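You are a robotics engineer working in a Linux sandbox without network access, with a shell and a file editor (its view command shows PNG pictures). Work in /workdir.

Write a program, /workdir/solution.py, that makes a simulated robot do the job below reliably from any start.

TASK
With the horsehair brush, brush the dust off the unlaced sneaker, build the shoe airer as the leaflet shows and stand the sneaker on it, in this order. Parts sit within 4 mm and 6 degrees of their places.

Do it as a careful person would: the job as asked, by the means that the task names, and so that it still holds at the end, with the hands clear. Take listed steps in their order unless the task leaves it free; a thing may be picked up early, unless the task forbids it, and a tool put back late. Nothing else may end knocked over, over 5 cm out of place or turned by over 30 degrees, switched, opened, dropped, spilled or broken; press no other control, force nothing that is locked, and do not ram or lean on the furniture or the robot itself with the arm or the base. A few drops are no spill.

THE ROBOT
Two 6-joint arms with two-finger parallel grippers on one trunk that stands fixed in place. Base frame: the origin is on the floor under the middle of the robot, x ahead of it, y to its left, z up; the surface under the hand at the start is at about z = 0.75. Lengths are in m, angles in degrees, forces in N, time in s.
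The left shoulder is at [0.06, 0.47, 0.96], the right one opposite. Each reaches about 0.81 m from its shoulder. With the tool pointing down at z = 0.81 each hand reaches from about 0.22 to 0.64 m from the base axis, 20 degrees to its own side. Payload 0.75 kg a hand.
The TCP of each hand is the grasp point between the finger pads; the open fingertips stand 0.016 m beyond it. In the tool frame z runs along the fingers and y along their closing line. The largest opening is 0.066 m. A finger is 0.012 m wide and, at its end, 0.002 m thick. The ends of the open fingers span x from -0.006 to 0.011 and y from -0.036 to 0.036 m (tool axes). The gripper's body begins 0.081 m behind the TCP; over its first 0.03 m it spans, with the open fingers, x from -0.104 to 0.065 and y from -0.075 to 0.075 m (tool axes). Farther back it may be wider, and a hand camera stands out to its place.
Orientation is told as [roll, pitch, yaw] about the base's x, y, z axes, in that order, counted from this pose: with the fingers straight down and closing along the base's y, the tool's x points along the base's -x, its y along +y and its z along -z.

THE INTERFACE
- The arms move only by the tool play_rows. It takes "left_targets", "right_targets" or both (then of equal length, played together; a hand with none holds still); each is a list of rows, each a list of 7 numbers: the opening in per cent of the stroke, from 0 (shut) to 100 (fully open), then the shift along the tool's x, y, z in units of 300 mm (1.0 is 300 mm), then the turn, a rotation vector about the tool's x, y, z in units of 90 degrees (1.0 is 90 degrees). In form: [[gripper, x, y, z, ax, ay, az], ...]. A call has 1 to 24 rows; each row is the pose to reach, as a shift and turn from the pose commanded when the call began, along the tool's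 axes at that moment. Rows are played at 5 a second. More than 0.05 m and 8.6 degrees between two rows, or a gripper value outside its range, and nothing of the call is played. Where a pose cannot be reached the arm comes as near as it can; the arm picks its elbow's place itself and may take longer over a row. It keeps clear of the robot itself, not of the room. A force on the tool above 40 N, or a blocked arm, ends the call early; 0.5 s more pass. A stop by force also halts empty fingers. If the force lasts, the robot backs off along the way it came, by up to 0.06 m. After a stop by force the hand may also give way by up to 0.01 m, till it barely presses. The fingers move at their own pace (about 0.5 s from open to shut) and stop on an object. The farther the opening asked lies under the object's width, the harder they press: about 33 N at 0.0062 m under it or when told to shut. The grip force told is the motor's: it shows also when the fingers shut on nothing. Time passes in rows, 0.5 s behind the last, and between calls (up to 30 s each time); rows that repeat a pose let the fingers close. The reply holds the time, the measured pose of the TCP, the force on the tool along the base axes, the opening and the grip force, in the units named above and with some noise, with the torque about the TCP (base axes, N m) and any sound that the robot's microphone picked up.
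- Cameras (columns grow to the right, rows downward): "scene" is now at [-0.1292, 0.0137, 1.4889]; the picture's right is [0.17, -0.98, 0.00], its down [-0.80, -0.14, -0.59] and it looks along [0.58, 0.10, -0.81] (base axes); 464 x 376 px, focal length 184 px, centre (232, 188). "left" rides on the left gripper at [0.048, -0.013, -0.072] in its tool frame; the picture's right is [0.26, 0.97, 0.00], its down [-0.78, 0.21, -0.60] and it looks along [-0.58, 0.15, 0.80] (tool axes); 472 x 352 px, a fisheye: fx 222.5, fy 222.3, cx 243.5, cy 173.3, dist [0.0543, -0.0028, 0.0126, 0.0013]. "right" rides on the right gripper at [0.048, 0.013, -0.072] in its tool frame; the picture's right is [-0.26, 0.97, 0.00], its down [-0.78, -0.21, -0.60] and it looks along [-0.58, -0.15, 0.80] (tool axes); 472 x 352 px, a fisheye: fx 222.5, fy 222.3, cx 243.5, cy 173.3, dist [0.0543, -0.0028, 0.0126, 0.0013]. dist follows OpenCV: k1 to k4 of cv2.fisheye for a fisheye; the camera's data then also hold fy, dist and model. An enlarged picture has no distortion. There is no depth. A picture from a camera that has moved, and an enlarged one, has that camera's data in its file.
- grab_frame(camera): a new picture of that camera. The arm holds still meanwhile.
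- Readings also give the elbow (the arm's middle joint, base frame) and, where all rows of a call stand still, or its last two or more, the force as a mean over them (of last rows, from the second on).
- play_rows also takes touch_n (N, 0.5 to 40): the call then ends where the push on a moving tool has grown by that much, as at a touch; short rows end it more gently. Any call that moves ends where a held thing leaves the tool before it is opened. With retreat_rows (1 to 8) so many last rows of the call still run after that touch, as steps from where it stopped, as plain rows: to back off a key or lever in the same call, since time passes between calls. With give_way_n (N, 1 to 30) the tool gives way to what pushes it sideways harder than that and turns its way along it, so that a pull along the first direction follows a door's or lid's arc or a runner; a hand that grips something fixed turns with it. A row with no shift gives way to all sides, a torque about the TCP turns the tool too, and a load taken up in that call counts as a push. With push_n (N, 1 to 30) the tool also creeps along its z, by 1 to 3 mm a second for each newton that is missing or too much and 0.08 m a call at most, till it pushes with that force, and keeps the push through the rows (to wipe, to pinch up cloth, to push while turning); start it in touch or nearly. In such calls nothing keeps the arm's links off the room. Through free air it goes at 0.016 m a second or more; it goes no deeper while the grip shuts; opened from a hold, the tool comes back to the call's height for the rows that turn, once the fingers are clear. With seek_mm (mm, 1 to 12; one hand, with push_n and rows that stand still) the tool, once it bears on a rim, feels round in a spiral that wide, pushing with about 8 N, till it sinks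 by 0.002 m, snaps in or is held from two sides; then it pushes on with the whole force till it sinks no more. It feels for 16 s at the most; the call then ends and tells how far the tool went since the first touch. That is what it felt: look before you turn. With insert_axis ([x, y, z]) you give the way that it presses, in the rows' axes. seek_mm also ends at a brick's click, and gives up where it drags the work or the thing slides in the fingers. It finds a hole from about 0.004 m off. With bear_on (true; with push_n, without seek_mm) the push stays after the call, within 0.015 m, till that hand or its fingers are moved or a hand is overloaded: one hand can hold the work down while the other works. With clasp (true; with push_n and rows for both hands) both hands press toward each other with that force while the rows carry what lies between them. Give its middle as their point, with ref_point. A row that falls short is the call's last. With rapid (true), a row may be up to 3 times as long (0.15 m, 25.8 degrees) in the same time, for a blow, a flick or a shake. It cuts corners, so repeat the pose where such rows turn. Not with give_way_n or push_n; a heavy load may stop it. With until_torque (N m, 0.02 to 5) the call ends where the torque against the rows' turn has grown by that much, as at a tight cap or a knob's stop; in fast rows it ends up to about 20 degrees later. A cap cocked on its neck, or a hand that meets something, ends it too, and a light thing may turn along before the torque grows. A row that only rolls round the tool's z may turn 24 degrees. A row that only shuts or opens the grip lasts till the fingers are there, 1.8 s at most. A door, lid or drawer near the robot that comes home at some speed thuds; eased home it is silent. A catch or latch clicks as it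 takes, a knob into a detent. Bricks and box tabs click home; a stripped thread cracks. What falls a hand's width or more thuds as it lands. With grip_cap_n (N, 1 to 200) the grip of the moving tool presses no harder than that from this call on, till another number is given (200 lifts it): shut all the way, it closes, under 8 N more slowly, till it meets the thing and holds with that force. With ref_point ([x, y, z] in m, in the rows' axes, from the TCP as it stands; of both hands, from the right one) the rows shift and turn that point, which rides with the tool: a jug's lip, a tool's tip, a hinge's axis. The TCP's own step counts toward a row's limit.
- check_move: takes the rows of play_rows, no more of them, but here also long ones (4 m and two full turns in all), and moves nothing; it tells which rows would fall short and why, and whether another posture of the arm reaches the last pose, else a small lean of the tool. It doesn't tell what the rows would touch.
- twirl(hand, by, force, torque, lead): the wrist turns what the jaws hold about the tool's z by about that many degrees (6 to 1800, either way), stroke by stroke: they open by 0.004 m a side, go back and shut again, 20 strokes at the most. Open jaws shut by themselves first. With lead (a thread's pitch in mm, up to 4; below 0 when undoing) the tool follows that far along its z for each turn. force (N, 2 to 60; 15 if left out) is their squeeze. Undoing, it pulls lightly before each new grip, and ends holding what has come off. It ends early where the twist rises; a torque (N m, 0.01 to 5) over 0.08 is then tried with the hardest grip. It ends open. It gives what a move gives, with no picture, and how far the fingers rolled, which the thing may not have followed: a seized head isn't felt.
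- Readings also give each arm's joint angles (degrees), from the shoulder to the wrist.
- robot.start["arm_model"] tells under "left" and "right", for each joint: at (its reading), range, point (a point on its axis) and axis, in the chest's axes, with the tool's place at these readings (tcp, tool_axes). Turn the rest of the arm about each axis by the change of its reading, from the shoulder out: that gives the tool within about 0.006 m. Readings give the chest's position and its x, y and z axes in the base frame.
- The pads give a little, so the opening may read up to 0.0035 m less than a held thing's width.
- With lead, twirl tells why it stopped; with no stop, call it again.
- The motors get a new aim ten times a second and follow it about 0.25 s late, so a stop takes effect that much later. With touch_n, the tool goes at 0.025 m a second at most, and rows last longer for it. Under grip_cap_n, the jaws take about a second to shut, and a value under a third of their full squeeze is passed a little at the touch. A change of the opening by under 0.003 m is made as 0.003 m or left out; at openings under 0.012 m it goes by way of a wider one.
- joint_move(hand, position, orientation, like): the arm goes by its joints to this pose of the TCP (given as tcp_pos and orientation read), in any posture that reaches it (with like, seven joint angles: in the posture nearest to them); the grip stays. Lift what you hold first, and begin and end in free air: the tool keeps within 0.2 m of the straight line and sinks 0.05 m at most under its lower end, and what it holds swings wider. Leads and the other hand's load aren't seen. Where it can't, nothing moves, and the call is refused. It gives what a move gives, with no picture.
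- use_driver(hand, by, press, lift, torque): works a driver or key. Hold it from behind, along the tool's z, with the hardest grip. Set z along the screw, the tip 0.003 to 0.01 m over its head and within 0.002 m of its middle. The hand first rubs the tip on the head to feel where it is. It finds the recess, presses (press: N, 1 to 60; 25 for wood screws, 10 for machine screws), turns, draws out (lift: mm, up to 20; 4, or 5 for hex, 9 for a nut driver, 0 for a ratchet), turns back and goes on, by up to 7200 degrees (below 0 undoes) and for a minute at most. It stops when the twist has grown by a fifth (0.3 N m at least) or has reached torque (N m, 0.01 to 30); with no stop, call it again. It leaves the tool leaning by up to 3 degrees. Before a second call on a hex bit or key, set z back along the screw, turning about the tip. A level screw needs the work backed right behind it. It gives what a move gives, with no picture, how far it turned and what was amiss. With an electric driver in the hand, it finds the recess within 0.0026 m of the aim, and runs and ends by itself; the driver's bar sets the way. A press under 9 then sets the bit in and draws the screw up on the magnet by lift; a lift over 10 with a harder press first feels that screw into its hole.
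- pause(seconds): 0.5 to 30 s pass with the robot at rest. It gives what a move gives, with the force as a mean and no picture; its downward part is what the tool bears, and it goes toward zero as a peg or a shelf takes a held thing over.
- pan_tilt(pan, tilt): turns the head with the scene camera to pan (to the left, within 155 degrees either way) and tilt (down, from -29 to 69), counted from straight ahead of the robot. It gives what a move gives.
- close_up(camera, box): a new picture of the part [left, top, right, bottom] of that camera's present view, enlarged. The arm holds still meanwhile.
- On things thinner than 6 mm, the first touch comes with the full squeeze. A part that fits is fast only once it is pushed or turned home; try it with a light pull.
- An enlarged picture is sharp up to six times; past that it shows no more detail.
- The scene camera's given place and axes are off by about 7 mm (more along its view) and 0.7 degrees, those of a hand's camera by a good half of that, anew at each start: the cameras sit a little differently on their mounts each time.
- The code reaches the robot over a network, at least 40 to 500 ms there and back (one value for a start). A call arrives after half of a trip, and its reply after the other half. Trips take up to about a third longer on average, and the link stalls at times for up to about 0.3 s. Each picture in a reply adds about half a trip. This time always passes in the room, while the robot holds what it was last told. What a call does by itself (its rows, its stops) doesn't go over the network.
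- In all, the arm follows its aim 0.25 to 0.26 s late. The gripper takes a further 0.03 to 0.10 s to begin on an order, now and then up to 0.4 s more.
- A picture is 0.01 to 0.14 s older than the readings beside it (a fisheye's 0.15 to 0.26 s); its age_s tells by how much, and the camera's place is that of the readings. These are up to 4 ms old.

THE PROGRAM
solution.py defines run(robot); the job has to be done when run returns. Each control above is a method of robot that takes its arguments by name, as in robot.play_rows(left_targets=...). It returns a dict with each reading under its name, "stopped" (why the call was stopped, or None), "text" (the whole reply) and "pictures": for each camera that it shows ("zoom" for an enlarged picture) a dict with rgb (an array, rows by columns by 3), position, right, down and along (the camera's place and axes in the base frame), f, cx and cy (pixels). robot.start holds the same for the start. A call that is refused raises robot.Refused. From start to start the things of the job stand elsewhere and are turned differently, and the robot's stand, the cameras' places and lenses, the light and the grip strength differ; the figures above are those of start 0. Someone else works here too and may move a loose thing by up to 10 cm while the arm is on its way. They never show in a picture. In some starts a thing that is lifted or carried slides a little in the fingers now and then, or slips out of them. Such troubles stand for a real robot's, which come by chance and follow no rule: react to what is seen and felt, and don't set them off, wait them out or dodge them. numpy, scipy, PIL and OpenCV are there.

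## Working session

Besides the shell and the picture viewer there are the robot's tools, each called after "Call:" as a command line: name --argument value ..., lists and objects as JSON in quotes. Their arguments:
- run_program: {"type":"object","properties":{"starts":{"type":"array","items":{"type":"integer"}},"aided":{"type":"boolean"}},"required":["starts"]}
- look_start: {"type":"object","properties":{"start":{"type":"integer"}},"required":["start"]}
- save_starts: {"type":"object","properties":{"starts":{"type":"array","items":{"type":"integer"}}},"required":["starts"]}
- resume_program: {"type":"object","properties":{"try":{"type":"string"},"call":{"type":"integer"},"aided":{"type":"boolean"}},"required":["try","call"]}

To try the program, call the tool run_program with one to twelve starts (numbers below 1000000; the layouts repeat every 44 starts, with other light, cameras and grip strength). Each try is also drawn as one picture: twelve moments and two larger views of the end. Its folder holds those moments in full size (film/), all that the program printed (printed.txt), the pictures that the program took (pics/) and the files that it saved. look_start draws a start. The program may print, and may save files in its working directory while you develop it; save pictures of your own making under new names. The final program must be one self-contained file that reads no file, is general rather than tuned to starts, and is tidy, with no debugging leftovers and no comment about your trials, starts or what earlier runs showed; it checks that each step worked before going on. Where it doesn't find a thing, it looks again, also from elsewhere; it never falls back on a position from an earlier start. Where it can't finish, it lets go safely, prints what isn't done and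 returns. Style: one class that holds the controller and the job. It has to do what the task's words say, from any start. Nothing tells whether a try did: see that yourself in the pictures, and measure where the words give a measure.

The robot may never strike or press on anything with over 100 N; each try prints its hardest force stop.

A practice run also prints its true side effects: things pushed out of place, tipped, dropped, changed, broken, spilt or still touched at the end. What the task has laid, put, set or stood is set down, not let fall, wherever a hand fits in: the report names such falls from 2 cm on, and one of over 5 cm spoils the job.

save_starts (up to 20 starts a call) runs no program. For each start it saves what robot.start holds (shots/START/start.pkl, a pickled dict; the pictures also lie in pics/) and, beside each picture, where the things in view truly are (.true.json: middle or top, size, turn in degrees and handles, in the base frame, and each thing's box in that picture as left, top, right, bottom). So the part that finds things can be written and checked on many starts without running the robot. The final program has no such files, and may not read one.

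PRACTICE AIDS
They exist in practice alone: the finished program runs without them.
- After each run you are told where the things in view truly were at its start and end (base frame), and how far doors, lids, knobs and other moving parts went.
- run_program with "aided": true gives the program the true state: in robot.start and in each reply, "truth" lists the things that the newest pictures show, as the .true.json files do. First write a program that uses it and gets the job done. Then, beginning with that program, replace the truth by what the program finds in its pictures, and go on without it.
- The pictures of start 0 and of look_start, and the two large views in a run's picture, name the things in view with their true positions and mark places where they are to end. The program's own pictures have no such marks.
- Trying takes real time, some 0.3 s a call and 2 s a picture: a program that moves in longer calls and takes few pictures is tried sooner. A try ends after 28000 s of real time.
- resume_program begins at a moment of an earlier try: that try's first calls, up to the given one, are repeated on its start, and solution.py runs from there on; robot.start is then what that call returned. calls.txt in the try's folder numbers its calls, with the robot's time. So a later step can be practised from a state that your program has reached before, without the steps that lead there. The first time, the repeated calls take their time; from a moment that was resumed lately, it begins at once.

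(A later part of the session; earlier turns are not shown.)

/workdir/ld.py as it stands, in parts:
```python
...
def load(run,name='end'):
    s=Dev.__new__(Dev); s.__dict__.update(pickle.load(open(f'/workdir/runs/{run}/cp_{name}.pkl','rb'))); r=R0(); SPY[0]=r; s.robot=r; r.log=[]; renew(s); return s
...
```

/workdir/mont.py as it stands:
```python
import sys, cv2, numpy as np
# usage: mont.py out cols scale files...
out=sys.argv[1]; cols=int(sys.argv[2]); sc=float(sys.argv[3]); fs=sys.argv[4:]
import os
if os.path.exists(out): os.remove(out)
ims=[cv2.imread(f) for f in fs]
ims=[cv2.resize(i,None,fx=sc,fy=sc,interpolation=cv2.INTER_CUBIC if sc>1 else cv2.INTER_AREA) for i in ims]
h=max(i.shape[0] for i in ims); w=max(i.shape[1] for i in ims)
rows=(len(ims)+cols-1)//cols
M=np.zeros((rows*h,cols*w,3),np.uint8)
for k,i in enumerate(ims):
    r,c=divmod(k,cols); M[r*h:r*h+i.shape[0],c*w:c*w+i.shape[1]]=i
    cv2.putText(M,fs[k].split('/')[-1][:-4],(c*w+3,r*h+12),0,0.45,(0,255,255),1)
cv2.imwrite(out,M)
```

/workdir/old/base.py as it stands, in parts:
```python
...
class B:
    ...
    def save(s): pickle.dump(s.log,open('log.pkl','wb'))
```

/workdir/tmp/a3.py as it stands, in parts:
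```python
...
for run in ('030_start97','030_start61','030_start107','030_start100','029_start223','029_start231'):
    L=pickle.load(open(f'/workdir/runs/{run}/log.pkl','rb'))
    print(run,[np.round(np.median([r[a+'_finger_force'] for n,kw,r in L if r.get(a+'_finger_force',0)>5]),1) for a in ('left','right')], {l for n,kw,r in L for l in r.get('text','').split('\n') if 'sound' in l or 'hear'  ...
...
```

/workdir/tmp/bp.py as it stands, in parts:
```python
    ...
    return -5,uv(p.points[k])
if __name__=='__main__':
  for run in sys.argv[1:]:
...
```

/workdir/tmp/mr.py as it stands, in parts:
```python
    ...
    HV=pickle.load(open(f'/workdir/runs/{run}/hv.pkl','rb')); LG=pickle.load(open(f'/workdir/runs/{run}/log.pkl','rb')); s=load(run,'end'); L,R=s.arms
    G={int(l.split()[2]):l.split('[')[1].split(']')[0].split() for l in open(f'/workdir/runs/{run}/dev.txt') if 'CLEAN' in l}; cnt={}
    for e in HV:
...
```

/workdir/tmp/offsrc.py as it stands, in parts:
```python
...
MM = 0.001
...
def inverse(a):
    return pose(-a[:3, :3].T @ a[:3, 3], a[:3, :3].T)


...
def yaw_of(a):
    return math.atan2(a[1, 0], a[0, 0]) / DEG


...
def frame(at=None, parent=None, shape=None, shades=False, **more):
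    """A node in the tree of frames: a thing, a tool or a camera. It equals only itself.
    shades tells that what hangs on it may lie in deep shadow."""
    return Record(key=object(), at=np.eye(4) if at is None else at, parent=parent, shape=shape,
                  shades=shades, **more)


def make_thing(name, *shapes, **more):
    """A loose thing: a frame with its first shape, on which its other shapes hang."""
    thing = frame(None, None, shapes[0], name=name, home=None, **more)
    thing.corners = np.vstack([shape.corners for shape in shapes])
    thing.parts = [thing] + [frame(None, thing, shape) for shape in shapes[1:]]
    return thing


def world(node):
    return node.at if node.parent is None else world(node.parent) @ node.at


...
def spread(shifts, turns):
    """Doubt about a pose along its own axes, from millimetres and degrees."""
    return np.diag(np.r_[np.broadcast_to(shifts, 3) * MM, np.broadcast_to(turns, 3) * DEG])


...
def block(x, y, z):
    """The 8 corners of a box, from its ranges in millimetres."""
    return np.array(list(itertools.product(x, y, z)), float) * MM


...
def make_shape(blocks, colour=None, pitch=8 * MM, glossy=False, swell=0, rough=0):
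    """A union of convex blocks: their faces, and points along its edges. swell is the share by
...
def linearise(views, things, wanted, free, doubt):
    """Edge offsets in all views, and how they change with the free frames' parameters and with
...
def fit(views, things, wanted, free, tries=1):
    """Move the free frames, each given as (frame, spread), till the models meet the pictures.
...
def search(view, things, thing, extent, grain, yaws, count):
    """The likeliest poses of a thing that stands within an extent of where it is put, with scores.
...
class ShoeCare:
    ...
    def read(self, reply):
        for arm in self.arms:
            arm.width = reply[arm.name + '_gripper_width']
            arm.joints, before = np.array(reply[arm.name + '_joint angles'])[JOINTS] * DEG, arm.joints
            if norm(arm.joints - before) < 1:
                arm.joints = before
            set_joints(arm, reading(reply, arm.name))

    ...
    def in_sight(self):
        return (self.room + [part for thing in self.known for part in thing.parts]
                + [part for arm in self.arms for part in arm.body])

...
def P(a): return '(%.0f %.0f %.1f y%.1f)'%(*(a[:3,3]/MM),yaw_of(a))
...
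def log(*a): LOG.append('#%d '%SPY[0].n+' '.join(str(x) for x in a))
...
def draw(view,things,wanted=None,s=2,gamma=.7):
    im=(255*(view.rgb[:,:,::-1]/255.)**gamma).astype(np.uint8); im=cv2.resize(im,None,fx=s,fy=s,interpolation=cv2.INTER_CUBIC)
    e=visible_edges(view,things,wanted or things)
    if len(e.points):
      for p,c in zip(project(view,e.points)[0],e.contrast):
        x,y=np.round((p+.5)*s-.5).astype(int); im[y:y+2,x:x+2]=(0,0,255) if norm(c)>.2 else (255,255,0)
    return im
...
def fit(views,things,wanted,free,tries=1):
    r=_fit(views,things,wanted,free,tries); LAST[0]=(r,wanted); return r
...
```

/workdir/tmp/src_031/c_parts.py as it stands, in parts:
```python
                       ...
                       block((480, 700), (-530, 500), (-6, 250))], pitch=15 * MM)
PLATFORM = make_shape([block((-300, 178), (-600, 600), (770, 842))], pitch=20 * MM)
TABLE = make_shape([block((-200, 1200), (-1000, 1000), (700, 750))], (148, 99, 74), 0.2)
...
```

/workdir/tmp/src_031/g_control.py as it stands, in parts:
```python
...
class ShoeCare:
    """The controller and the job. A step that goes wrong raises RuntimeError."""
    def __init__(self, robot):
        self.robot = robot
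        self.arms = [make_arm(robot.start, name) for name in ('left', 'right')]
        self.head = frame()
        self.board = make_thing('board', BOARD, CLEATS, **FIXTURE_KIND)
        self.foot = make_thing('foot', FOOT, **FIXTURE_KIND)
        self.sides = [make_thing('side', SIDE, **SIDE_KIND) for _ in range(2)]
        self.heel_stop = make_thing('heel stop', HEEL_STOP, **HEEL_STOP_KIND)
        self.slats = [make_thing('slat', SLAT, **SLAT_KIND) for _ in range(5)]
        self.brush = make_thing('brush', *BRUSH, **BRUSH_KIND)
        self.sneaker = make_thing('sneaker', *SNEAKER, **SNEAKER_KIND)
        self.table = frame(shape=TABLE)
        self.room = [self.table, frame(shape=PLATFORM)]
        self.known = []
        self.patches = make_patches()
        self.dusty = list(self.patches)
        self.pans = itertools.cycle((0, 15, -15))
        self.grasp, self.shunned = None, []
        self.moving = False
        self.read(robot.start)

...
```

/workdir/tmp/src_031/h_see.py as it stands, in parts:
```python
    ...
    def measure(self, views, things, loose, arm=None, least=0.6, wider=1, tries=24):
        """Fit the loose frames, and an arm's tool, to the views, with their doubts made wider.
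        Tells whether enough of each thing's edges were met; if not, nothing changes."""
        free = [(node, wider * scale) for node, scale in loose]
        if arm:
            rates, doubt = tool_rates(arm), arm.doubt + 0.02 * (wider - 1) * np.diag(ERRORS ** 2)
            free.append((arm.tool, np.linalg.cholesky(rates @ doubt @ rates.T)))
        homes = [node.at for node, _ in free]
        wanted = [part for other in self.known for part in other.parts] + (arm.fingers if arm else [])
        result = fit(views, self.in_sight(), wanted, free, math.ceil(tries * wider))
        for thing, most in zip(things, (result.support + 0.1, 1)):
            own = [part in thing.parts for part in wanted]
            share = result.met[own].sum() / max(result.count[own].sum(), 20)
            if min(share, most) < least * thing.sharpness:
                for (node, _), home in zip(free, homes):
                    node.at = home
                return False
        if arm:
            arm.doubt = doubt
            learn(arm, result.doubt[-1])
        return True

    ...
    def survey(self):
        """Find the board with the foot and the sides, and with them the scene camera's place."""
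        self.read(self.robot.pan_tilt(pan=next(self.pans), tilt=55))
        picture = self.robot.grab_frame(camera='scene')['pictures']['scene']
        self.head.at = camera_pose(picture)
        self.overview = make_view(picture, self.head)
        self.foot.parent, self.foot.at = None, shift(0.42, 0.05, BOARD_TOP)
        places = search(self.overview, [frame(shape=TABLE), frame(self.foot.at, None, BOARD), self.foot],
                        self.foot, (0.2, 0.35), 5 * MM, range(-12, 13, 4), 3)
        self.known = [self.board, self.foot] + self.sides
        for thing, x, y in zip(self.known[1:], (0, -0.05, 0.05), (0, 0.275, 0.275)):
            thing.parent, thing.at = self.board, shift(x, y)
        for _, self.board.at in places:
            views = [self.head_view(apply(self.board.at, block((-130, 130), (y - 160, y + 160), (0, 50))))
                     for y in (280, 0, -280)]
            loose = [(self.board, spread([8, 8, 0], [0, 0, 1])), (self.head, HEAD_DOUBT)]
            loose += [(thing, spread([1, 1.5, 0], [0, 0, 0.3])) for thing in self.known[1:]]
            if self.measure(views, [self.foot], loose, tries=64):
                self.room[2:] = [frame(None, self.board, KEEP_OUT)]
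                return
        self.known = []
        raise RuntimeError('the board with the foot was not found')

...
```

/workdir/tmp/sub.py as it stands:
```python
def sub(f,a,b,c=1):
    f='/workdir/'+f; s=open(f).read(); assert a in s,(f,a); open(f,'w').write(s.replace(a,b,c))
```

```bash
cd /workdir; for r in runs/02[5-9]* runs/03*; do echo "== $r picks $(grep -c PICK $r/dev.txt) $(tail -1 $r/dev.txt | cut -c1-30)"; python3 - $r <<'E'
import pickle,sys,re
L=pickle.load(open(sys.argv[1]+'/log.pkl','rb'))
D=open(sys.argv[1]+'/dev.txt').read().split('\n')
picks=[(int(l.split()[0][1:]),l.split()[2]) for l in D if ' PICK ' in l]
for i,(n,kw,r) in enumerate(L):
    if r.get('stopped'):
        p=[x for x in picks if x[0]<i]
        print('  #%d t=%.0f pick %d %s:'%(i,r['clock'],len(p),p[-1:] ),r['stopped'][:110],'|',[k for k in kw])
E
done 2>&1 | cut -c1-230
```

```text
== runs/025_start44 picks 6 #123 CHECKPOINT end
== runs/025_start47 picks 6 #118 CHECKPOINT end
== runs/025_start56 picks 6 #136 CHECKPOINT end
== runs/025_start63 picks 6 #118 CHECKPOINT end
== runs/026_start100 picks 11 #799 CHECKPOINT end
== runs/026_start105 picks 9 #203 CHECKPOINT end
== runs/026_start88 picks 6 #210 CHECKPOINT end
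== runs/026_start91 picks 7 #554 CHECKPOINT end
== runs/027_start136 picks 6 #320 CHECKPOINT end
== runs/027_start138 picks 6 #349 CHECKPOINT end
== runs/027_start142 picks 4 #161 CHECKPOINT end
== runs/027_start147 picks 5 #203 CHECKPOINT end
== runs/028_start133 picks 15 #743 CHECKPOINT end
== runs/028_start179 picks 8 #526 CHECKPOINT end
== runs/028_start187 picks 8 #382 CHECKPOINT end
== runs/028_start193 picks 6 #412 CHECKPOINT end
== runs/029_start223 picks 19 #969 CHECKPOINT end
== runs/029_start229 picks 4 #473 CHECKPOINT end
== runs/029_start231 picks 15 #763 CHECKPOINT end
== runs/029_start237 picks 3 #207 CHECKPOINT end
== runs/030_start100 picks 11 #689 CHECKPOINT end
== runs/030_start107 picks 19 #924 CHECKPOINT end
  #116 t=205 pick 5 [(107, 'sneaker')]: stopped in row 4 (left hand): the force on the tool passed its limit at 40 N (the readings are from after the  | ['left_targets']
== runs/030_start61 picks 20 #933 CHECKPOINT end
== runs/030_start97 picks 21 #933 CHECKPOINT end
  #312 t=670 pick 5 [(303, 'sneaker')]: stopped in row 6 (left hand): the held thing left the tool; the commanded pose is now the measured one | ['left_targets']
== runs/031_start20 picks 4 #749 CHECKPOINT end
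== runs/031_start21 picks 7 #633 CHECKPOINT end
  #373 t=736 pick 4 [(362, 'brush')]: stopped in row 10 (right hand): the held thing left the tool; the commanded pose is now the measured one | ['right_targets']
== runs/031_start22 picks 16 #999 CHECKPOINT end
== runs/031_start23 picks 14 #936 CHECKPOINT end
```

```bash
cd /workdir; grep -nE 'PICK|TROUBLE|STOP|RELEASED|FIND|FOUND|RECOVER|picked' runs/031_start21/dev.txt | cut -c1-200 | head -50; ls runs/031_start21 | grep -v '^m0' | head -30
```

```text
3:#21 FIND slat
4:#34 FOUND (312 -157 756.0 y0.2) (412 -143 756.0 y-90.0) (312 -114 756.0 y0.3) (303 -19 756.0 y-20.2) (412 78 756.0 y-87.9)
5:#34 FIND heel stop
6:#35 FOUND (313 -200 756.0 y-0.0)
7:#35 FIND brush
8:#36 FOUND (501 71 750.0 y-82.0)
9:#36 FIND sneaker
10:#37 FOUND (520 293 750.0 y-81.5)
19:#61 PICK brush left cost 9.3 grasp [-23.   0.  37.   0. -10.   0.] lean 0 t=126
22:#70  picked w=39.1
31:#86 RELEASED brush off [ 1.5  1.2  0.   0.   0.  -0. ] misplaced [1.5 1.2 0. ]  t=165
32:#86 PICK brush right cost 3.2 grasp [44.  0. 36.  0.  6.  0.] lean 8 t=165
35:#96  picked w=40.0
38:#102 PICK sneaker left cost 13.3 grasp [-65.  35.  79.   9.  -9.   8.] lean 0 t=191
41:#111  picked w=8.4
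113:#320 TROUBLE RuntimeError('the brush or the sneaker has slid in the fingers') clean<clean<brush_sneaker t=663
115:#320 RECOVER
124:#333 RELEASED sneaker off [ 0.8  2.6  0.  -0.  -0.   0.3] misplaced [1.  3.2 0. ]  t=685
133:#350 RELEASED brush off [-0.8  2.8  0.   0.   0.  -0.1] misplaced [0.8 2.9 0. ]  t=712
146:#362 PICK brush right cost 3.7 grasp [44.  0. 36.  0.  6.  0.] lean 8 t=712
149:#372  picked w=40.0
150:#373 STOP stopped in row 10 (right hand): the held thing left the tool; the commanded pose is now the measured one
151:#373 TROUBLE RuntimeError('the right hand was stopped') play<drive<travel<rest_brush<brush_sneaker t=736
153:#373 RECOVER
164:#384 FIND brush
165:#385 FOUND (349 30 756.0 y-98.7)
166:#385 PICK brush right cost 4.2 grasp [41.  0. 36.  0. -3.  0.] lean -8 t=741
169:#389 TROUBLE RuntimeError('the brush is not where it was') watch<pick<pick<carry<bring<brush_sneaker t=754
171:#389 RECOVER
184:#403 PICK brush right cost 5.3 grasp [ 38.   0.  37.   0. -12.   0.] lean -8 t=762
187:#407 TROUBLE RuntimeError('the brush is not where it was') watch<pick<pick<carry<bring<brush_sneaker t=775
189:#407 RECOVER
202:#421 PICK brush right cost 5.4 grasp [-40.   0.  37.   9.  -0. 180.] lean 8 t=784
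207:#428 TROUBLE RuntimeError('the brush is not where it was') watch<pick<pick<carry<bring<brush_sneaker t=799
209:#428 RECOVER
222:#441 FIND brush
223:#484 FIND brush
224:#527 TROUBLE RuntimeError('the brush was not found') find<find<refresh<bring<brush_sneaker t=1017
226:#527 RECOVER
237:#537 FIND brush
238:#580 TROUBLE RuntimeError('the brush was not found') find<find<refresh<bring<brush_sneaker t=1124
240:#580 RECOVER
251:#590 FIND brush
252:#633 TROUBLE RuntimeError('the brush was not found') find<find<refresh<bring<brush_sneaker t=1231
calls.txt
cp_brush_sneaker.pkl
cp_end.pkl
cp_prepare.pkl
cp_t1.pkl
cp_t2.pkl
cp_t3.pkl
cp_t4.pkl
cp_t5.pkl
cp_t6.pkl
cp_t7.pkl
cp_t8.pkl
dev.txt
film
film.png
hv.pkl
log.pkl
pics
printed.txt
solution.py
```

```bash
cd /workdir; head -18 runs/031_start21/dev.txt | cut -c1-200; ls runs/031_start21/pics | head -40; sed -n 1,45p runs/031_start21/calls.txt | cut -c1-150
```

```text
#0 CHECKPOINT prepare
#21  m foot OK 1035/1097 s0.92 (311 186 756.0 y0.3)   board[6.  0.4 0.  0.  0.  0.3] [-6.3 -0.1  7.6 -0.2 -0.2 -0. ] 0.6s
#21 FIND slat
#34 FOUND (312 -157 756.0 y0.2) (412 -143 756.0 y-90.0) (312 -114 756.0 y0.3) (303 -19 756.0 y-20.2) (412 78 756.0 y-87.9)
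#34 FIND heel stop
#35 FOUND (313 -200 756.0 y-0.0)
#35 FIND brush
#36 FOUND (501 71 750.0 y-82.0)
#36 FIND sneaker
#37 FOUND (520 293 750.0 y-81.5)
#40  m foot OK 275/353 s0.82 (311 186 756.0 y0.3)  tool[-5.8 -3.   2.  -2.3 -0.5  1.7] 0.4s
#43  m foot OK 458/561 s0.74 (311 186 756.0 y0.3)  tool[-0.5  1.6 -0.5  0.4 -0.1  0.4] 0.4s
#46  m foot OK 227/249 s0.79 (311 186 756.0 y0.3)  tool[-0.   0.3  0.1  0.  -0.   0.1] 0.3s
#50  m foot OK 319/357 s0.82 (311 186 756.0 y0.3)  tool[ 3.  -5.5  0.4 -2.5 -0.1  1.5] 0.3s
#54  m foot OK 550/586 s0.73 (311 186 756.0 y0.3)  tool[-0.8 -0.6 -0.7 -0.   0.5  0.1] 0.4s
#58  m foot OK 218/226 s0.93 (311 186 756.0 y0.3)  tool[-0.1  1.6  0.5  0.1 -0.  -0.2] 0.2s
#60 CHECKPOINT brush_sneaker
#61  m brush OK 151/154 s0.92 (502 71 750.0 y-81.9)   brush[0.2 0.1 0.  0.  0.  0. ] 0.1s
000_left.json
000_left.png
000_right.json
000_right.png
000_scene.json
000_scene.png
003_right.json
003_right.png
007_right.json
007_right.png
013_left.json
013_left.png
017_left.json
017_left.png
022_scene.json
022_scene.png
023_zoom.json
023_zoom.png
024_zoom.json
024_zoom.png
025_zoom.json
025_zoom.png
026_zoom.json
026_zoom.png
030_right.json
030_right.png
037_left.json
037_left.png
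041_zoom.json
041_zoom.png
042_zoom.json
042_zoom.png
043_zoom.json
043_zoom.png
045_zoom.json
045_zoom.png
046_zoom.json
046_zoom.png
050_left.json
050_left.png
1 1.8 s play_rows
2 3.0 s pause
3 3.1 s grab_frame
4 5.0 s play_rows
5 6.1 s pause
6 6.2 s grab_frame
7 8.4 s play_rows
8 12.9 s play_rows
9 15.0 s play_rows
10 16.1 s pause
11 16.2 s grab_frame
12 18.1 s play_rows
13 19.3 s pause
14 19.4 s grab_frame
15 20.9 s play_rows
16 24.4 s play_rows
17 25.7 s pan_tilt
18 25.8 s grab_frame
19 26.5 s close_up
20 26.7 s close_up
21 26.9 s close_up
22 27.8 s close_up
23 35.0 s play_rows
24 36.1 s pause
25 36.2 s grab_frame
26 40.6 s play_rows
27 46.5 s play_rows
28 47.5 s play_rows
29 48.6 s pause
30 48.8 s grab_frame
31 54.4 s play_rows
32 55.6 s play_rows
33 55.9 s close_up
34 59.0 s close_up
35 62.3 s close_up
36 64.7 s close_up
37 65.9 s close_up
38 72.7 s play_rows
39 73.8 s pause
40 74.0 s grab_frame
41 78.1 s play_rows
42 79.2 s pause
43 79.3 s grab_frame
44 85.1 s play_rows
45 86.2 s pause
```

```bash
cd /workdir; p=runs/031_start21/pics; python3 mont.py tmp/a.png 3 1.3 $p/022_scene.png $p/026_zoom.png $p/030_right.png $p/037_left.png $p/041_zoom.png $p/042_zoom.png; python3 - <<'E'
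import json
for t in json.load(open('/workdir/shots/21/pics/000_scene.true.json'))['things']: print(t['name'],t['centre'],t['yaw'])
E
```

```text
horsehair brush [0.506, 0.069, 0.771] -82.0
unlaced sneaker [0.523, 0.293, 0.814] -82.0
notched airer side [0.265, 0.46, 0.794] -90.0
notched airer side [0.365, 0.46, 0.794] -90.0
heel stop [0.315, -0.2, 0.777] -90.0
airer slat [0.315, -0.157, 0.763] -90.0
airer slat [0.315, -0.114, 0.763] -90.0
airer slat [0.414, -0.143, 0.763] 0.0
airer slat [0.415, 0.077, 0.763] 2.0
airer slat [0.306, -0.019, 0.763] -111.0
shoe stacker [0.591, -0.095, 0.824] -92.0
airer foot [0.315, 0.185, 0.765] -90.0
airer parts board [0.315, 0.185, 0.759] -90.0
laced sneaker [0.582, -0.093, 0.805] 6.0
tin lid [0.53, -0.285, 0.767] -80.0Traceback (most recent call last):
  File "<stdin>", line 2, in <module>
KeyError: 'yaw'
```

View /workdir/tmp/a.png

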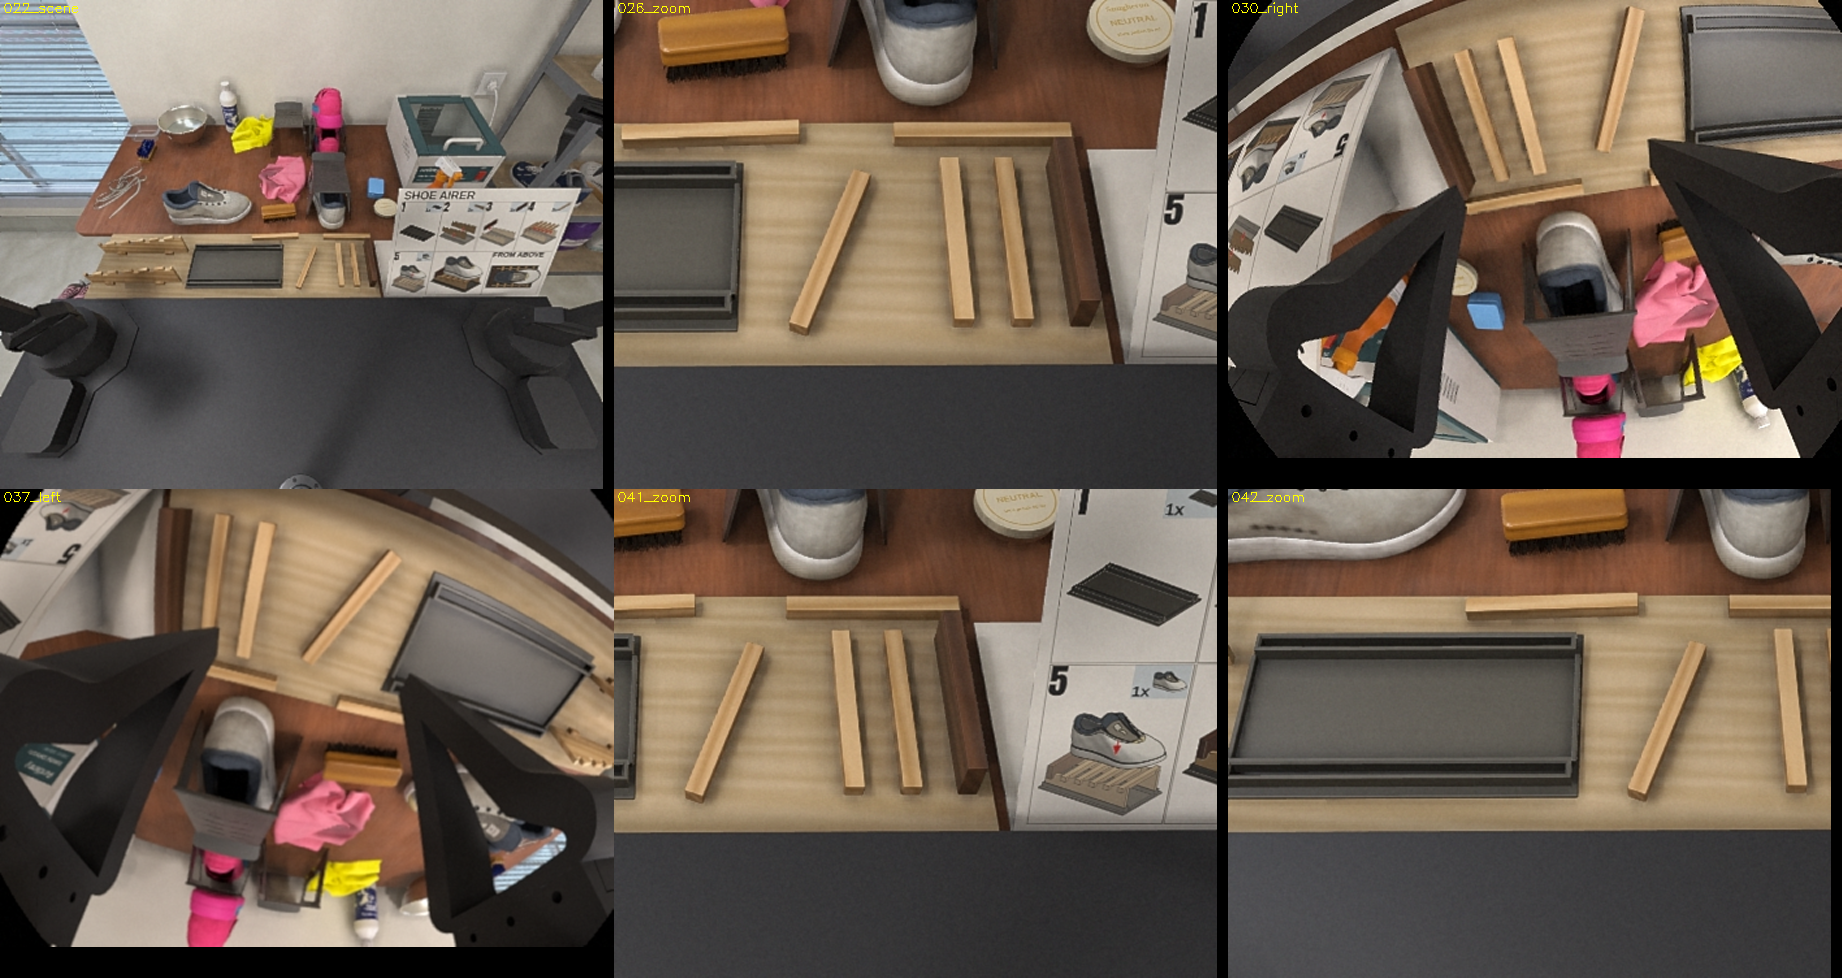

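```bash
cd /workdir; cat tmp/sub.py; cat > /tmp/e.py <<'E'
from sub import sub
sub('src/c_parts.py',"PLATFORM = make_shape([block((-300, 178), (-600, 600), (770, 842))], pitch=20 * MM)","PLATFORM = make_shape([block((-300, 177.5), (-600, 600), (770, 835))], pitch=5 * MM)")
sub('src/g_control.py',"""        self.table = frame(shape=TABLE)
        self.room = [self.table, frame(shape=PLATFORM)]
""","""        self.table, self.platform = frame(shape=TABLE), make_thing('platform', PLATFORM, sharpness=0)
        self.room = [self.table, self.platform]
""")
sub('src/h_see.py',"""        wanted = [part for other in self.known for part in other.parts] + (arm.fingers if arm else [])
""","""        marks = self.known + [thing for thing in things if thing not in self.known]
        wanted = [part for mark in marks for part in mark.parts] + (arm.fingers if arm else [])
""")
sub('src/h_see.py',"""        \"\"\"Find the board with the foot and the sides, and with them the scene camera's place.\"\"\"""","""        \"\"\"Find the board with the foot and the sides. They and the edge of the robot's platform
        tell the scene camera's place.\"\"\"""")
sub('src/h_see.py',"if self.measure(views, [self.foot], loose, tries=64):","if self.measure(views, [self.foot, self.platform], loose, tries=64):")
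E
PYTHONPATH=tmp python3 /tmp/e.py
cat > tmp/sv.py <<'E'
# replay survey (+finds) of logged runs with the present code
from off import *
import re
cv2.imwrite=lambda *a:0
class End(Exception): pass
class Fake:
    Refused=KeyError
    def __init__(s,LG,i): s.LG=LG; s.start=LG[0][2]; s.i=i
    def __getattr__(s,name):
        def f(**kw):
            s.i+=1
            if s.LG[s.i][0]!=name: raise End(name)
            return s.LG[s.i][2]
        return f
def true_things(k):
    T={}
    for t in json.load(open(f'/workdir/shots/{k%44}/pics/000_scene.true.json'))['things']: T.setdefault(t['name'],[]).append(t)
    return T
def surveyed(run):
    LG=pickle.load(open(f'/workdir/runs/{run}/log.pkl','rb')); i=[n for n,_,_ in LG].index('pan_tilt'); r=Fake(LG,i-1); s=ShoeCare(r); s.survey(); return s
if __name__=='__main__':
  for run in sys.argv[1:]:
    k=int(run.split('start')[1]); T=true_things(k); s=surveyed(run); f=np.array(T['airer foot'][0]['centre'])
    old=open(f'/workdir/runs/{run}/dev.txt').read(); m=re.search(r'm foot OK \S+ (?:s\S+ )?\((\d+) (-?\d+)',old)
    r,w=LAST[0]
    print(run,k%44,(f[:2]/MM),'err',((world(s.foot)[:2,3]-f[:2])/MM).round(1),'yaw %.2f'%yaw_of(world(s.foot)),'old',np.array(m.groups(),float)-f[:2]/MM if m else '', '%d/%d'%(r.met[2],r.count[2]),flush=True)
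E
./py tmp/sv.py $(cd runs; ls -d 02[5-9]* 03*)
```

```text
def sub(f,a,b,c=1):
    f='/workdir/'+f; s=open(f).read(); assert a in s,(f,a); open(f,'w').write(s.replace(a,b,c))
025_start44 0 [315.  85.] err [ 0.6 -1.3] yaw -0.00 old [ 2. -3.] 1084/1142
025_start47 3 [315. -15.] err [ 0.7 -4.3] yaw 0.00 old [-6. -3.] 1054/1085
025_start56 12 [315. 185.] err [ 0.7 -7.6] yaw 0.02 old [ 0. -4.] 1033/1080
025_start63 19 [415.  35.] err [2.3 8.4] yaw 0.44 old [2. 8.] 1112/1152
026_start100 12 [315. 185.] err [ 0.8 -2.6] yaw 0.01 old [ 1. -1.] 1049/1101
026_start105 17 [415.  85.] err [-6.2 11.4] yaw 0.10 old [-6. 11.] 1061/1114
026_start88 0 [315.  85.] err [0.6 2.3] yaw -0.01 old [10.  3.] 1069/1127
026_start91 3 [315. -15.] err [ 0.8 -5.3] yaw 0.01 old [-3. -4.] 1094/1122
027_start136 4 [315.  85.] err [ 0.9 -1.6] yaw -0.00 old [-7. -4.] 1058/1139
027_start138 6 [315.  35.] err [ 0.6 -0.8] yaw -0.00 old [-8. -2.] 980/1086
027_start142 10 [315.  35.] err [ 0.7 -6.8] yaw -0.01 old [ 7. -8.] 1001/1130
027_start147 15 [315.  85.] err [ 0.7 -0. ] yaw -0.01 old [-7. -3.] 1076/1134
028_start133 1 [315.  85.] err [0.7 5.7] yaw 0.01 old [5. 5.] 1081/1132
028_start179 3 [315. -15.] err [0.8 0.9] yaw -0.01 old [-3.  2.] 1071/1108
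028_start187 11 [315. 185.] err [ 0.9 -3.7] yaw 0.01 old [-5. -6.] 1063/1127
028_start193 17 [415.  85.] err [  2.1 -10. ] yaw -0.78 old [  2. -10.] 1061/1114
029_start223 3 [315. -15.] err [ 0.7 -0.7] yaw -0.00 old [-6. -3.] 1017/1090
029_start229 9 [315.  35.] err [ 0.7 -2.9] yaw 0.01 old [ 4. -2.] 1084/1152
029_start231 11 [315. 185.] err [ 0.6 -7.6] yaw 0.02 old [ -1. -11.] 1058/1083
029_start237 17 [415.  85.] err [-13.    1.9] yaw 0.21 old [-13.   2.] 1018/1091
030_start100 12 [315. 185.] err [ 0.8 -2.7] yaw 0.01 old [ 2. -1.] 1067/1104
030_start107 19 [415.  35.] err [-0.2  7.4] yaw 0.22 old [0. 7.] 1045/1072
030_start61 17 [415.  85.] err [-6.   4.7] yaw -0.10 old [-6.  5.] 1030/1108
030_start97 9 [315.  35.] err [0.7 1.9] yaw 0.00 old [-2.  7.] 1094/1147
031_start20 20 [265.  35.] err [-6.5  5.1] yaw 1.00 old [-10.   1.] 545/555
031_start21 21 [315. 185.] err [ 0.6 -2.8] yaw 0.03 old [-4.  1.] 1034/1096
031_start22 22 [315.  85.] err [0.7 0.9] yaw 0.01 old [-3.  1.] 1062/1113
031_start23 23 [315. -15.] err [ 0.8 -2.2] yaw 0.00 old [-1. -6.] 1086/1137
```

```bash
cd /workdir; cat > /tmp/e.py <<'E'
from sub import sub
sub('src/c_parts.py',"(-300, 177.5), (-600, 600), (770, 835))], pitch=5 * MM)","(-300, 177), (-600, 600), (770, 835))], pitch=10 * MM)")
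sub('src/h_see.py',"""        \"\"\"Find the board with the foot and the sides. They and the edge of the robot's platform
        tell the scene camera's place.\"\"\"""","""        \"\"\"Find the board with the foot and the sides, and with them the scene camera's place. If the
        edge of the robot's platform is near enough to show beside them, measure that too.\"\"\"""")
sub('src/h_see.py',"""            if self.measure(views, [self.foot, self.platform], loose, tries=64):
""","""            if self.measure(views, [self.foot], loose, tries=64):
                self.measure(views, [self.platform], [(self.platform, spread([8, 0, 0], [0, 0, 0.8]))], tries=96)
""")
sub('tmp/sv.py',"""'err',((world(s.foot)[:2,3]-f[:2])/MM).round(1),'yaw %.2f'%yaw_of(world(s.foot))""","""'err',(((inverse(s.platform.at)@world(s.foot))[:2,3]-f[:2])/MM).round(1),'yaw %.2f'%yaw_of(inverse(s.platform.at)@world(s.foot))""")
E
PYTHONPATH=tmp python3 /tmp/e.py; ./py tmp/sv.py $(cd runs; ls -d 02[7-9]* 03*)
```

```text
027_start136 4 [315.  85.] err [ 0.4 -1.8] yaw -0.01 old [-7. -4.] 1053/1139
027_start138 6 [315.  35.] err [ 0.1 -0.9] yaw -0.01 old [-8. -2.] 980/1086
027_start142 10 [315.  35.] err [ 0.2 -6.9] yaw -0.02 old [ 7. -8.] 998/1130
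027_start147 15 [315.  85.] err [ 0.1 -0.2] yaw -0.00 old [-7. -3.] 1075/1133
028_start133 1 [315.  85.] err [0.3 5.6] yaw 0.01 old [5. 5.] 1081/1132
028_start179 3 [315. -15.] err [0.3 1. ] yaw -0.00 old [-3.  2.] 1071/1108
028_start187 11 [315. 185.] err [ 0.3 -3.8] yaw 0.01 old [-5. -6.] 1064/1128
028_start193 17 [415.  85.] err [  2.1 -10. ] yaw -0.78 old [  2. -10.] 1059/1114
029_start223 3 [315. -15.] err [ 0.2 -0.9] yaw 0.00 old [-6. -3.] 1015/1090
029_start229 9 [315.  35.] err [ 0.3 -2.9] yaw 0.01 old [ 4. -2.] 1084/1153
029_start231 11 [315. 185.] err [ 0.2 -8. ] yaw 0.01 old [ -1. -11.] 1058/1083
029_start237 17 [415.  85.] err [-13.    1.9] yaw 0.21 old [-13.   2.] 1013/1091
030_start100 12 [315. 185.] err [ 0.3 -1.1] yaw 0.01 old [ 2. -1.] 1067/1104
030_start107 19 [415.  35.] err [-0.2  7.4] yaw 0.22 old [0. 7.] 1046/1072
030_start61 17 [415.  85.] err [-6.   4.7] yaw -0.10 old [-6.  5.] 1028/1108
030_start97 9 [315.  35.] err [0.2 2.2] yaw -0.01 old [-2.  7.] 1097/1148
031_start20 20 [265.  35.] err [-9.9  1.7] yaw 0.33 old [-10.   1.] 537/543
031_start21 21 [315. 185.] err [ 0.1 -1. ] yaw 0.02 old [-4.  1.] 1035/1097
031_start22 22 [315.  85.] err [0.2 0.9] yaw 0.01 old [-3.  1.] 1065/1113
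031_start23 23 [315. -15.] err [ 0.3 -2.5] yaw 0.00 old [-1. -6.] 1084/1137
```

```bash
cd /workdir; cat > tmp/sv2.py <<'E'
from sv import *
V=[]; _m=ShoeCare.measure
def m(s,views,*a,**k): V[:]=views; return _m(s,views,*a,**k)
ShoeCare.measure=m
s=surveyed('031_start20'); print(P(s.platform.at))
import importlib; from sn import tile
cv2=importlib.reload(cv2)
ims=[draw(v,s.in_sight(),[s.platform],1) for v in V]
from PIL import Image; Image.fromarray(np.hstack(ims)[...,::-1]).save('/workdir/tmp/a.png')
sl,pl,st,sg,ow=linearise(V,s.in_sight(),[s.platform],[(s.platform,spread([8,0,0],[0,0,.8]))],1)
print(len(sl)); print(np.c_[sl[:,0],pl,st][::6])
E
./py tmp/sv2.py
```

```text
(-0 0 0.0 y-0.2)
103
[[  9.38 -11.63  -3.6   -5.53  -0.71   0.99   0.98   0.98   0.85]
 [  9.37 -12.1   19.22   0.25  27.8    0.98   0.98   0.95   0.84]
 [  9.36 -12.57  20.56   0.36  -5.25   0.97   0.98   0.92   0.53]
 [  9.35   8.44 -12.99  -0.04  16.88   0.98   0.98   0.94   0.95]
 [  9.34   9.61 -13.23  -0.1   17.83   0.98   0.99   0.87   0.89]
 [  9.33   0.77  10.92  -6.82 -13.83   0.98   0.97   0.96   0.93]
 [  9.32  -5.22 -14.51   8.6   -1.74   0.99   0.99   0.98   0.98]
 [ 10.35 -11.35  -2.29  -5.15   0.71   0.99   0.98   0.97   0.87]
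 [ 10.34 -11.89  -2.92   0.24   4.58   0.99   0.98   0.75   0.27]
 [ 10.33 -12.47  -5.68  -3.26  -0.14   0.99   0.98   0.97   0.55]
 [ 10.32 -12.89  -5.82  -3.96  -1.28   0.99   0.98   0.97   0.4 ]
 [ 10.31 -13.1    0.38  16.38  13.16   0.98   0.92   0.71   0.64]
 [  9.83  -8.88  -1.89   6.73   2.     0.98   0.97   0.93   0.76]
 [  9.82  -9.14  -1.9    2.16   4.82   0.77   0.27   0.1    0.07]
 [  9.81  -9.67   7.73  22.77  15.43   0.98   0.3    0.2    0.05]
 [  9.8  -10.15  -2.74  -5.72   1.84   0.98   0.32   0.32   0.2 ]
 [  9.79 -10.31  10.15  -3.05   1.33   0.94   0.39   0.3    0.05]
 [  9.78 -10.72  -4.52  -2.18   0.71   0.99   0.98   0.96   0.89]]
```

View /workdir/tmp/a.png

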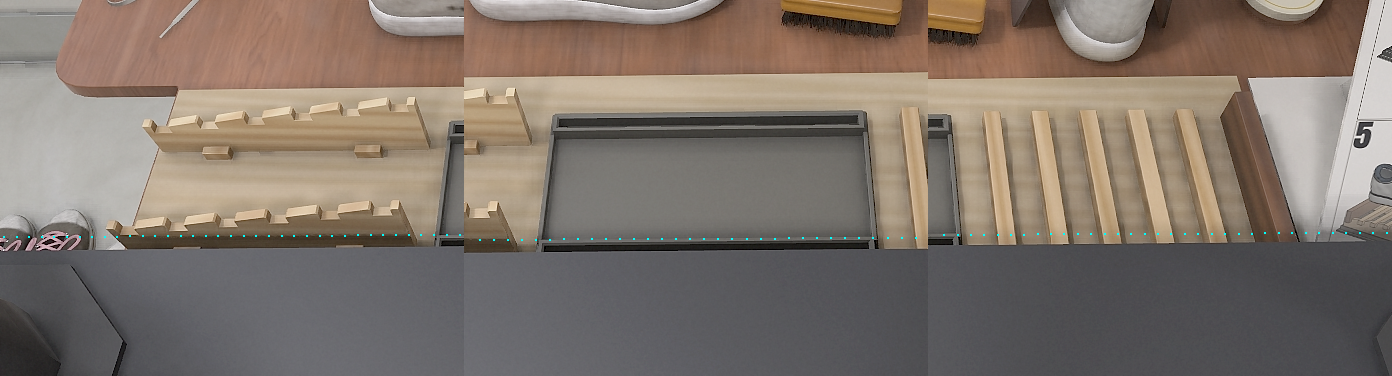

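```bash
cd /workdir; cat > /tmp/e.py <<'E'
from sub import sub
sub('src/g_control.py',"frame(shape=TABLE), make_thing('platform', PLATFORM, sharpness=0)","frame(shape=TABLE), frame(shape=PLATFORM)")
sub('src/h_see.py',"""        marks = self.known + [thing for thing in things if thing not in self.known]
        wanted = [part for mark in marks for part in mark.parts] + (arm.fingers if arm else [])
""","""        wanted = [part for other in self.known for part in other.parts] + (arm.fingers if arm else [])
""")
sub('src/h_see.py',"self.measure(views, [self.platform], [(self.platform, spread([8, 0, 0], [0, 0, 0.8]))], tries=96)","fit(views, self.in_sight(), [self.platform], [(self.platform, spread([8, 0, 0], [0, 0, 0.8]))], 96)")
sub('tmp/sv.py',", '%d/%d'%(r.met[2],r.count[2])","")
E
PYTHONPATH=tmp python3 /tmp/e.py; ./py tmp/sv.py $(cd runs; ls -d 02[8-9]* 03*)
```

```text
028_start133 1 [315.  85.] err [0.3 5.6] yaw 0.01 old [5. 5.]
028_start179 3 [315. -15.] err [0.3 1. ] yaw -0.00 old [-3.  2.]
028_start187 11 [315. 185.] err [ 0.3 -3.8] yaw 0.01 old [-5. -6.]
028_start193 17 [415.  85.] err [  2.1 -10. ] yaw -0.78 old [  2. -10.]
029_start223 3 [315. -15.] err [ 0.2 -0.9] yaw 0.00 old [-6. -3.]
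029_start229 9 [315.  35.] err [ 0.3 -2.8] yaw 0.01 old [ 4. -2.]
029_start231 11 [315. 185.] err [ 0.2 -8. ] yaw 0.01 old [ -1. -11.]
029_start237 17 [415.  85.] err [-13.    1.9] yaw 0.21 old [-13.   2.]
030_start100 12 [315. 185.] err [ 0.3 -1.1] yaw 0.01 old [ 2. -1.]
030_start107 19 [415.  35.] err [-0.2  7.4] yaw 0.22 old [0. 7.]
030_start61 17 [415.  85.] err [-6.   4.7] yaw -0.10 old [-6.  5.]
030_start97 9 [315.  35.] err [0.2 2.2] yaw -0.01 old [-2.  7.]
031_start20 20 [265.  35.] err [-0.5  0.3] yaw 0.02 old [-10.   1.]
031_start21 21 [315. 185.] err [ 0.1 -1. ] yaw 0.02 old [-4.  1.]
031_start22 22 [315.  85.] err [0.2 0.9] yaw 0.01 old [-3.  1.]
031_start23 23 [315. -15.] err [ 0.3 -2.5] yaw 0.00 old [-1. -6.]
```

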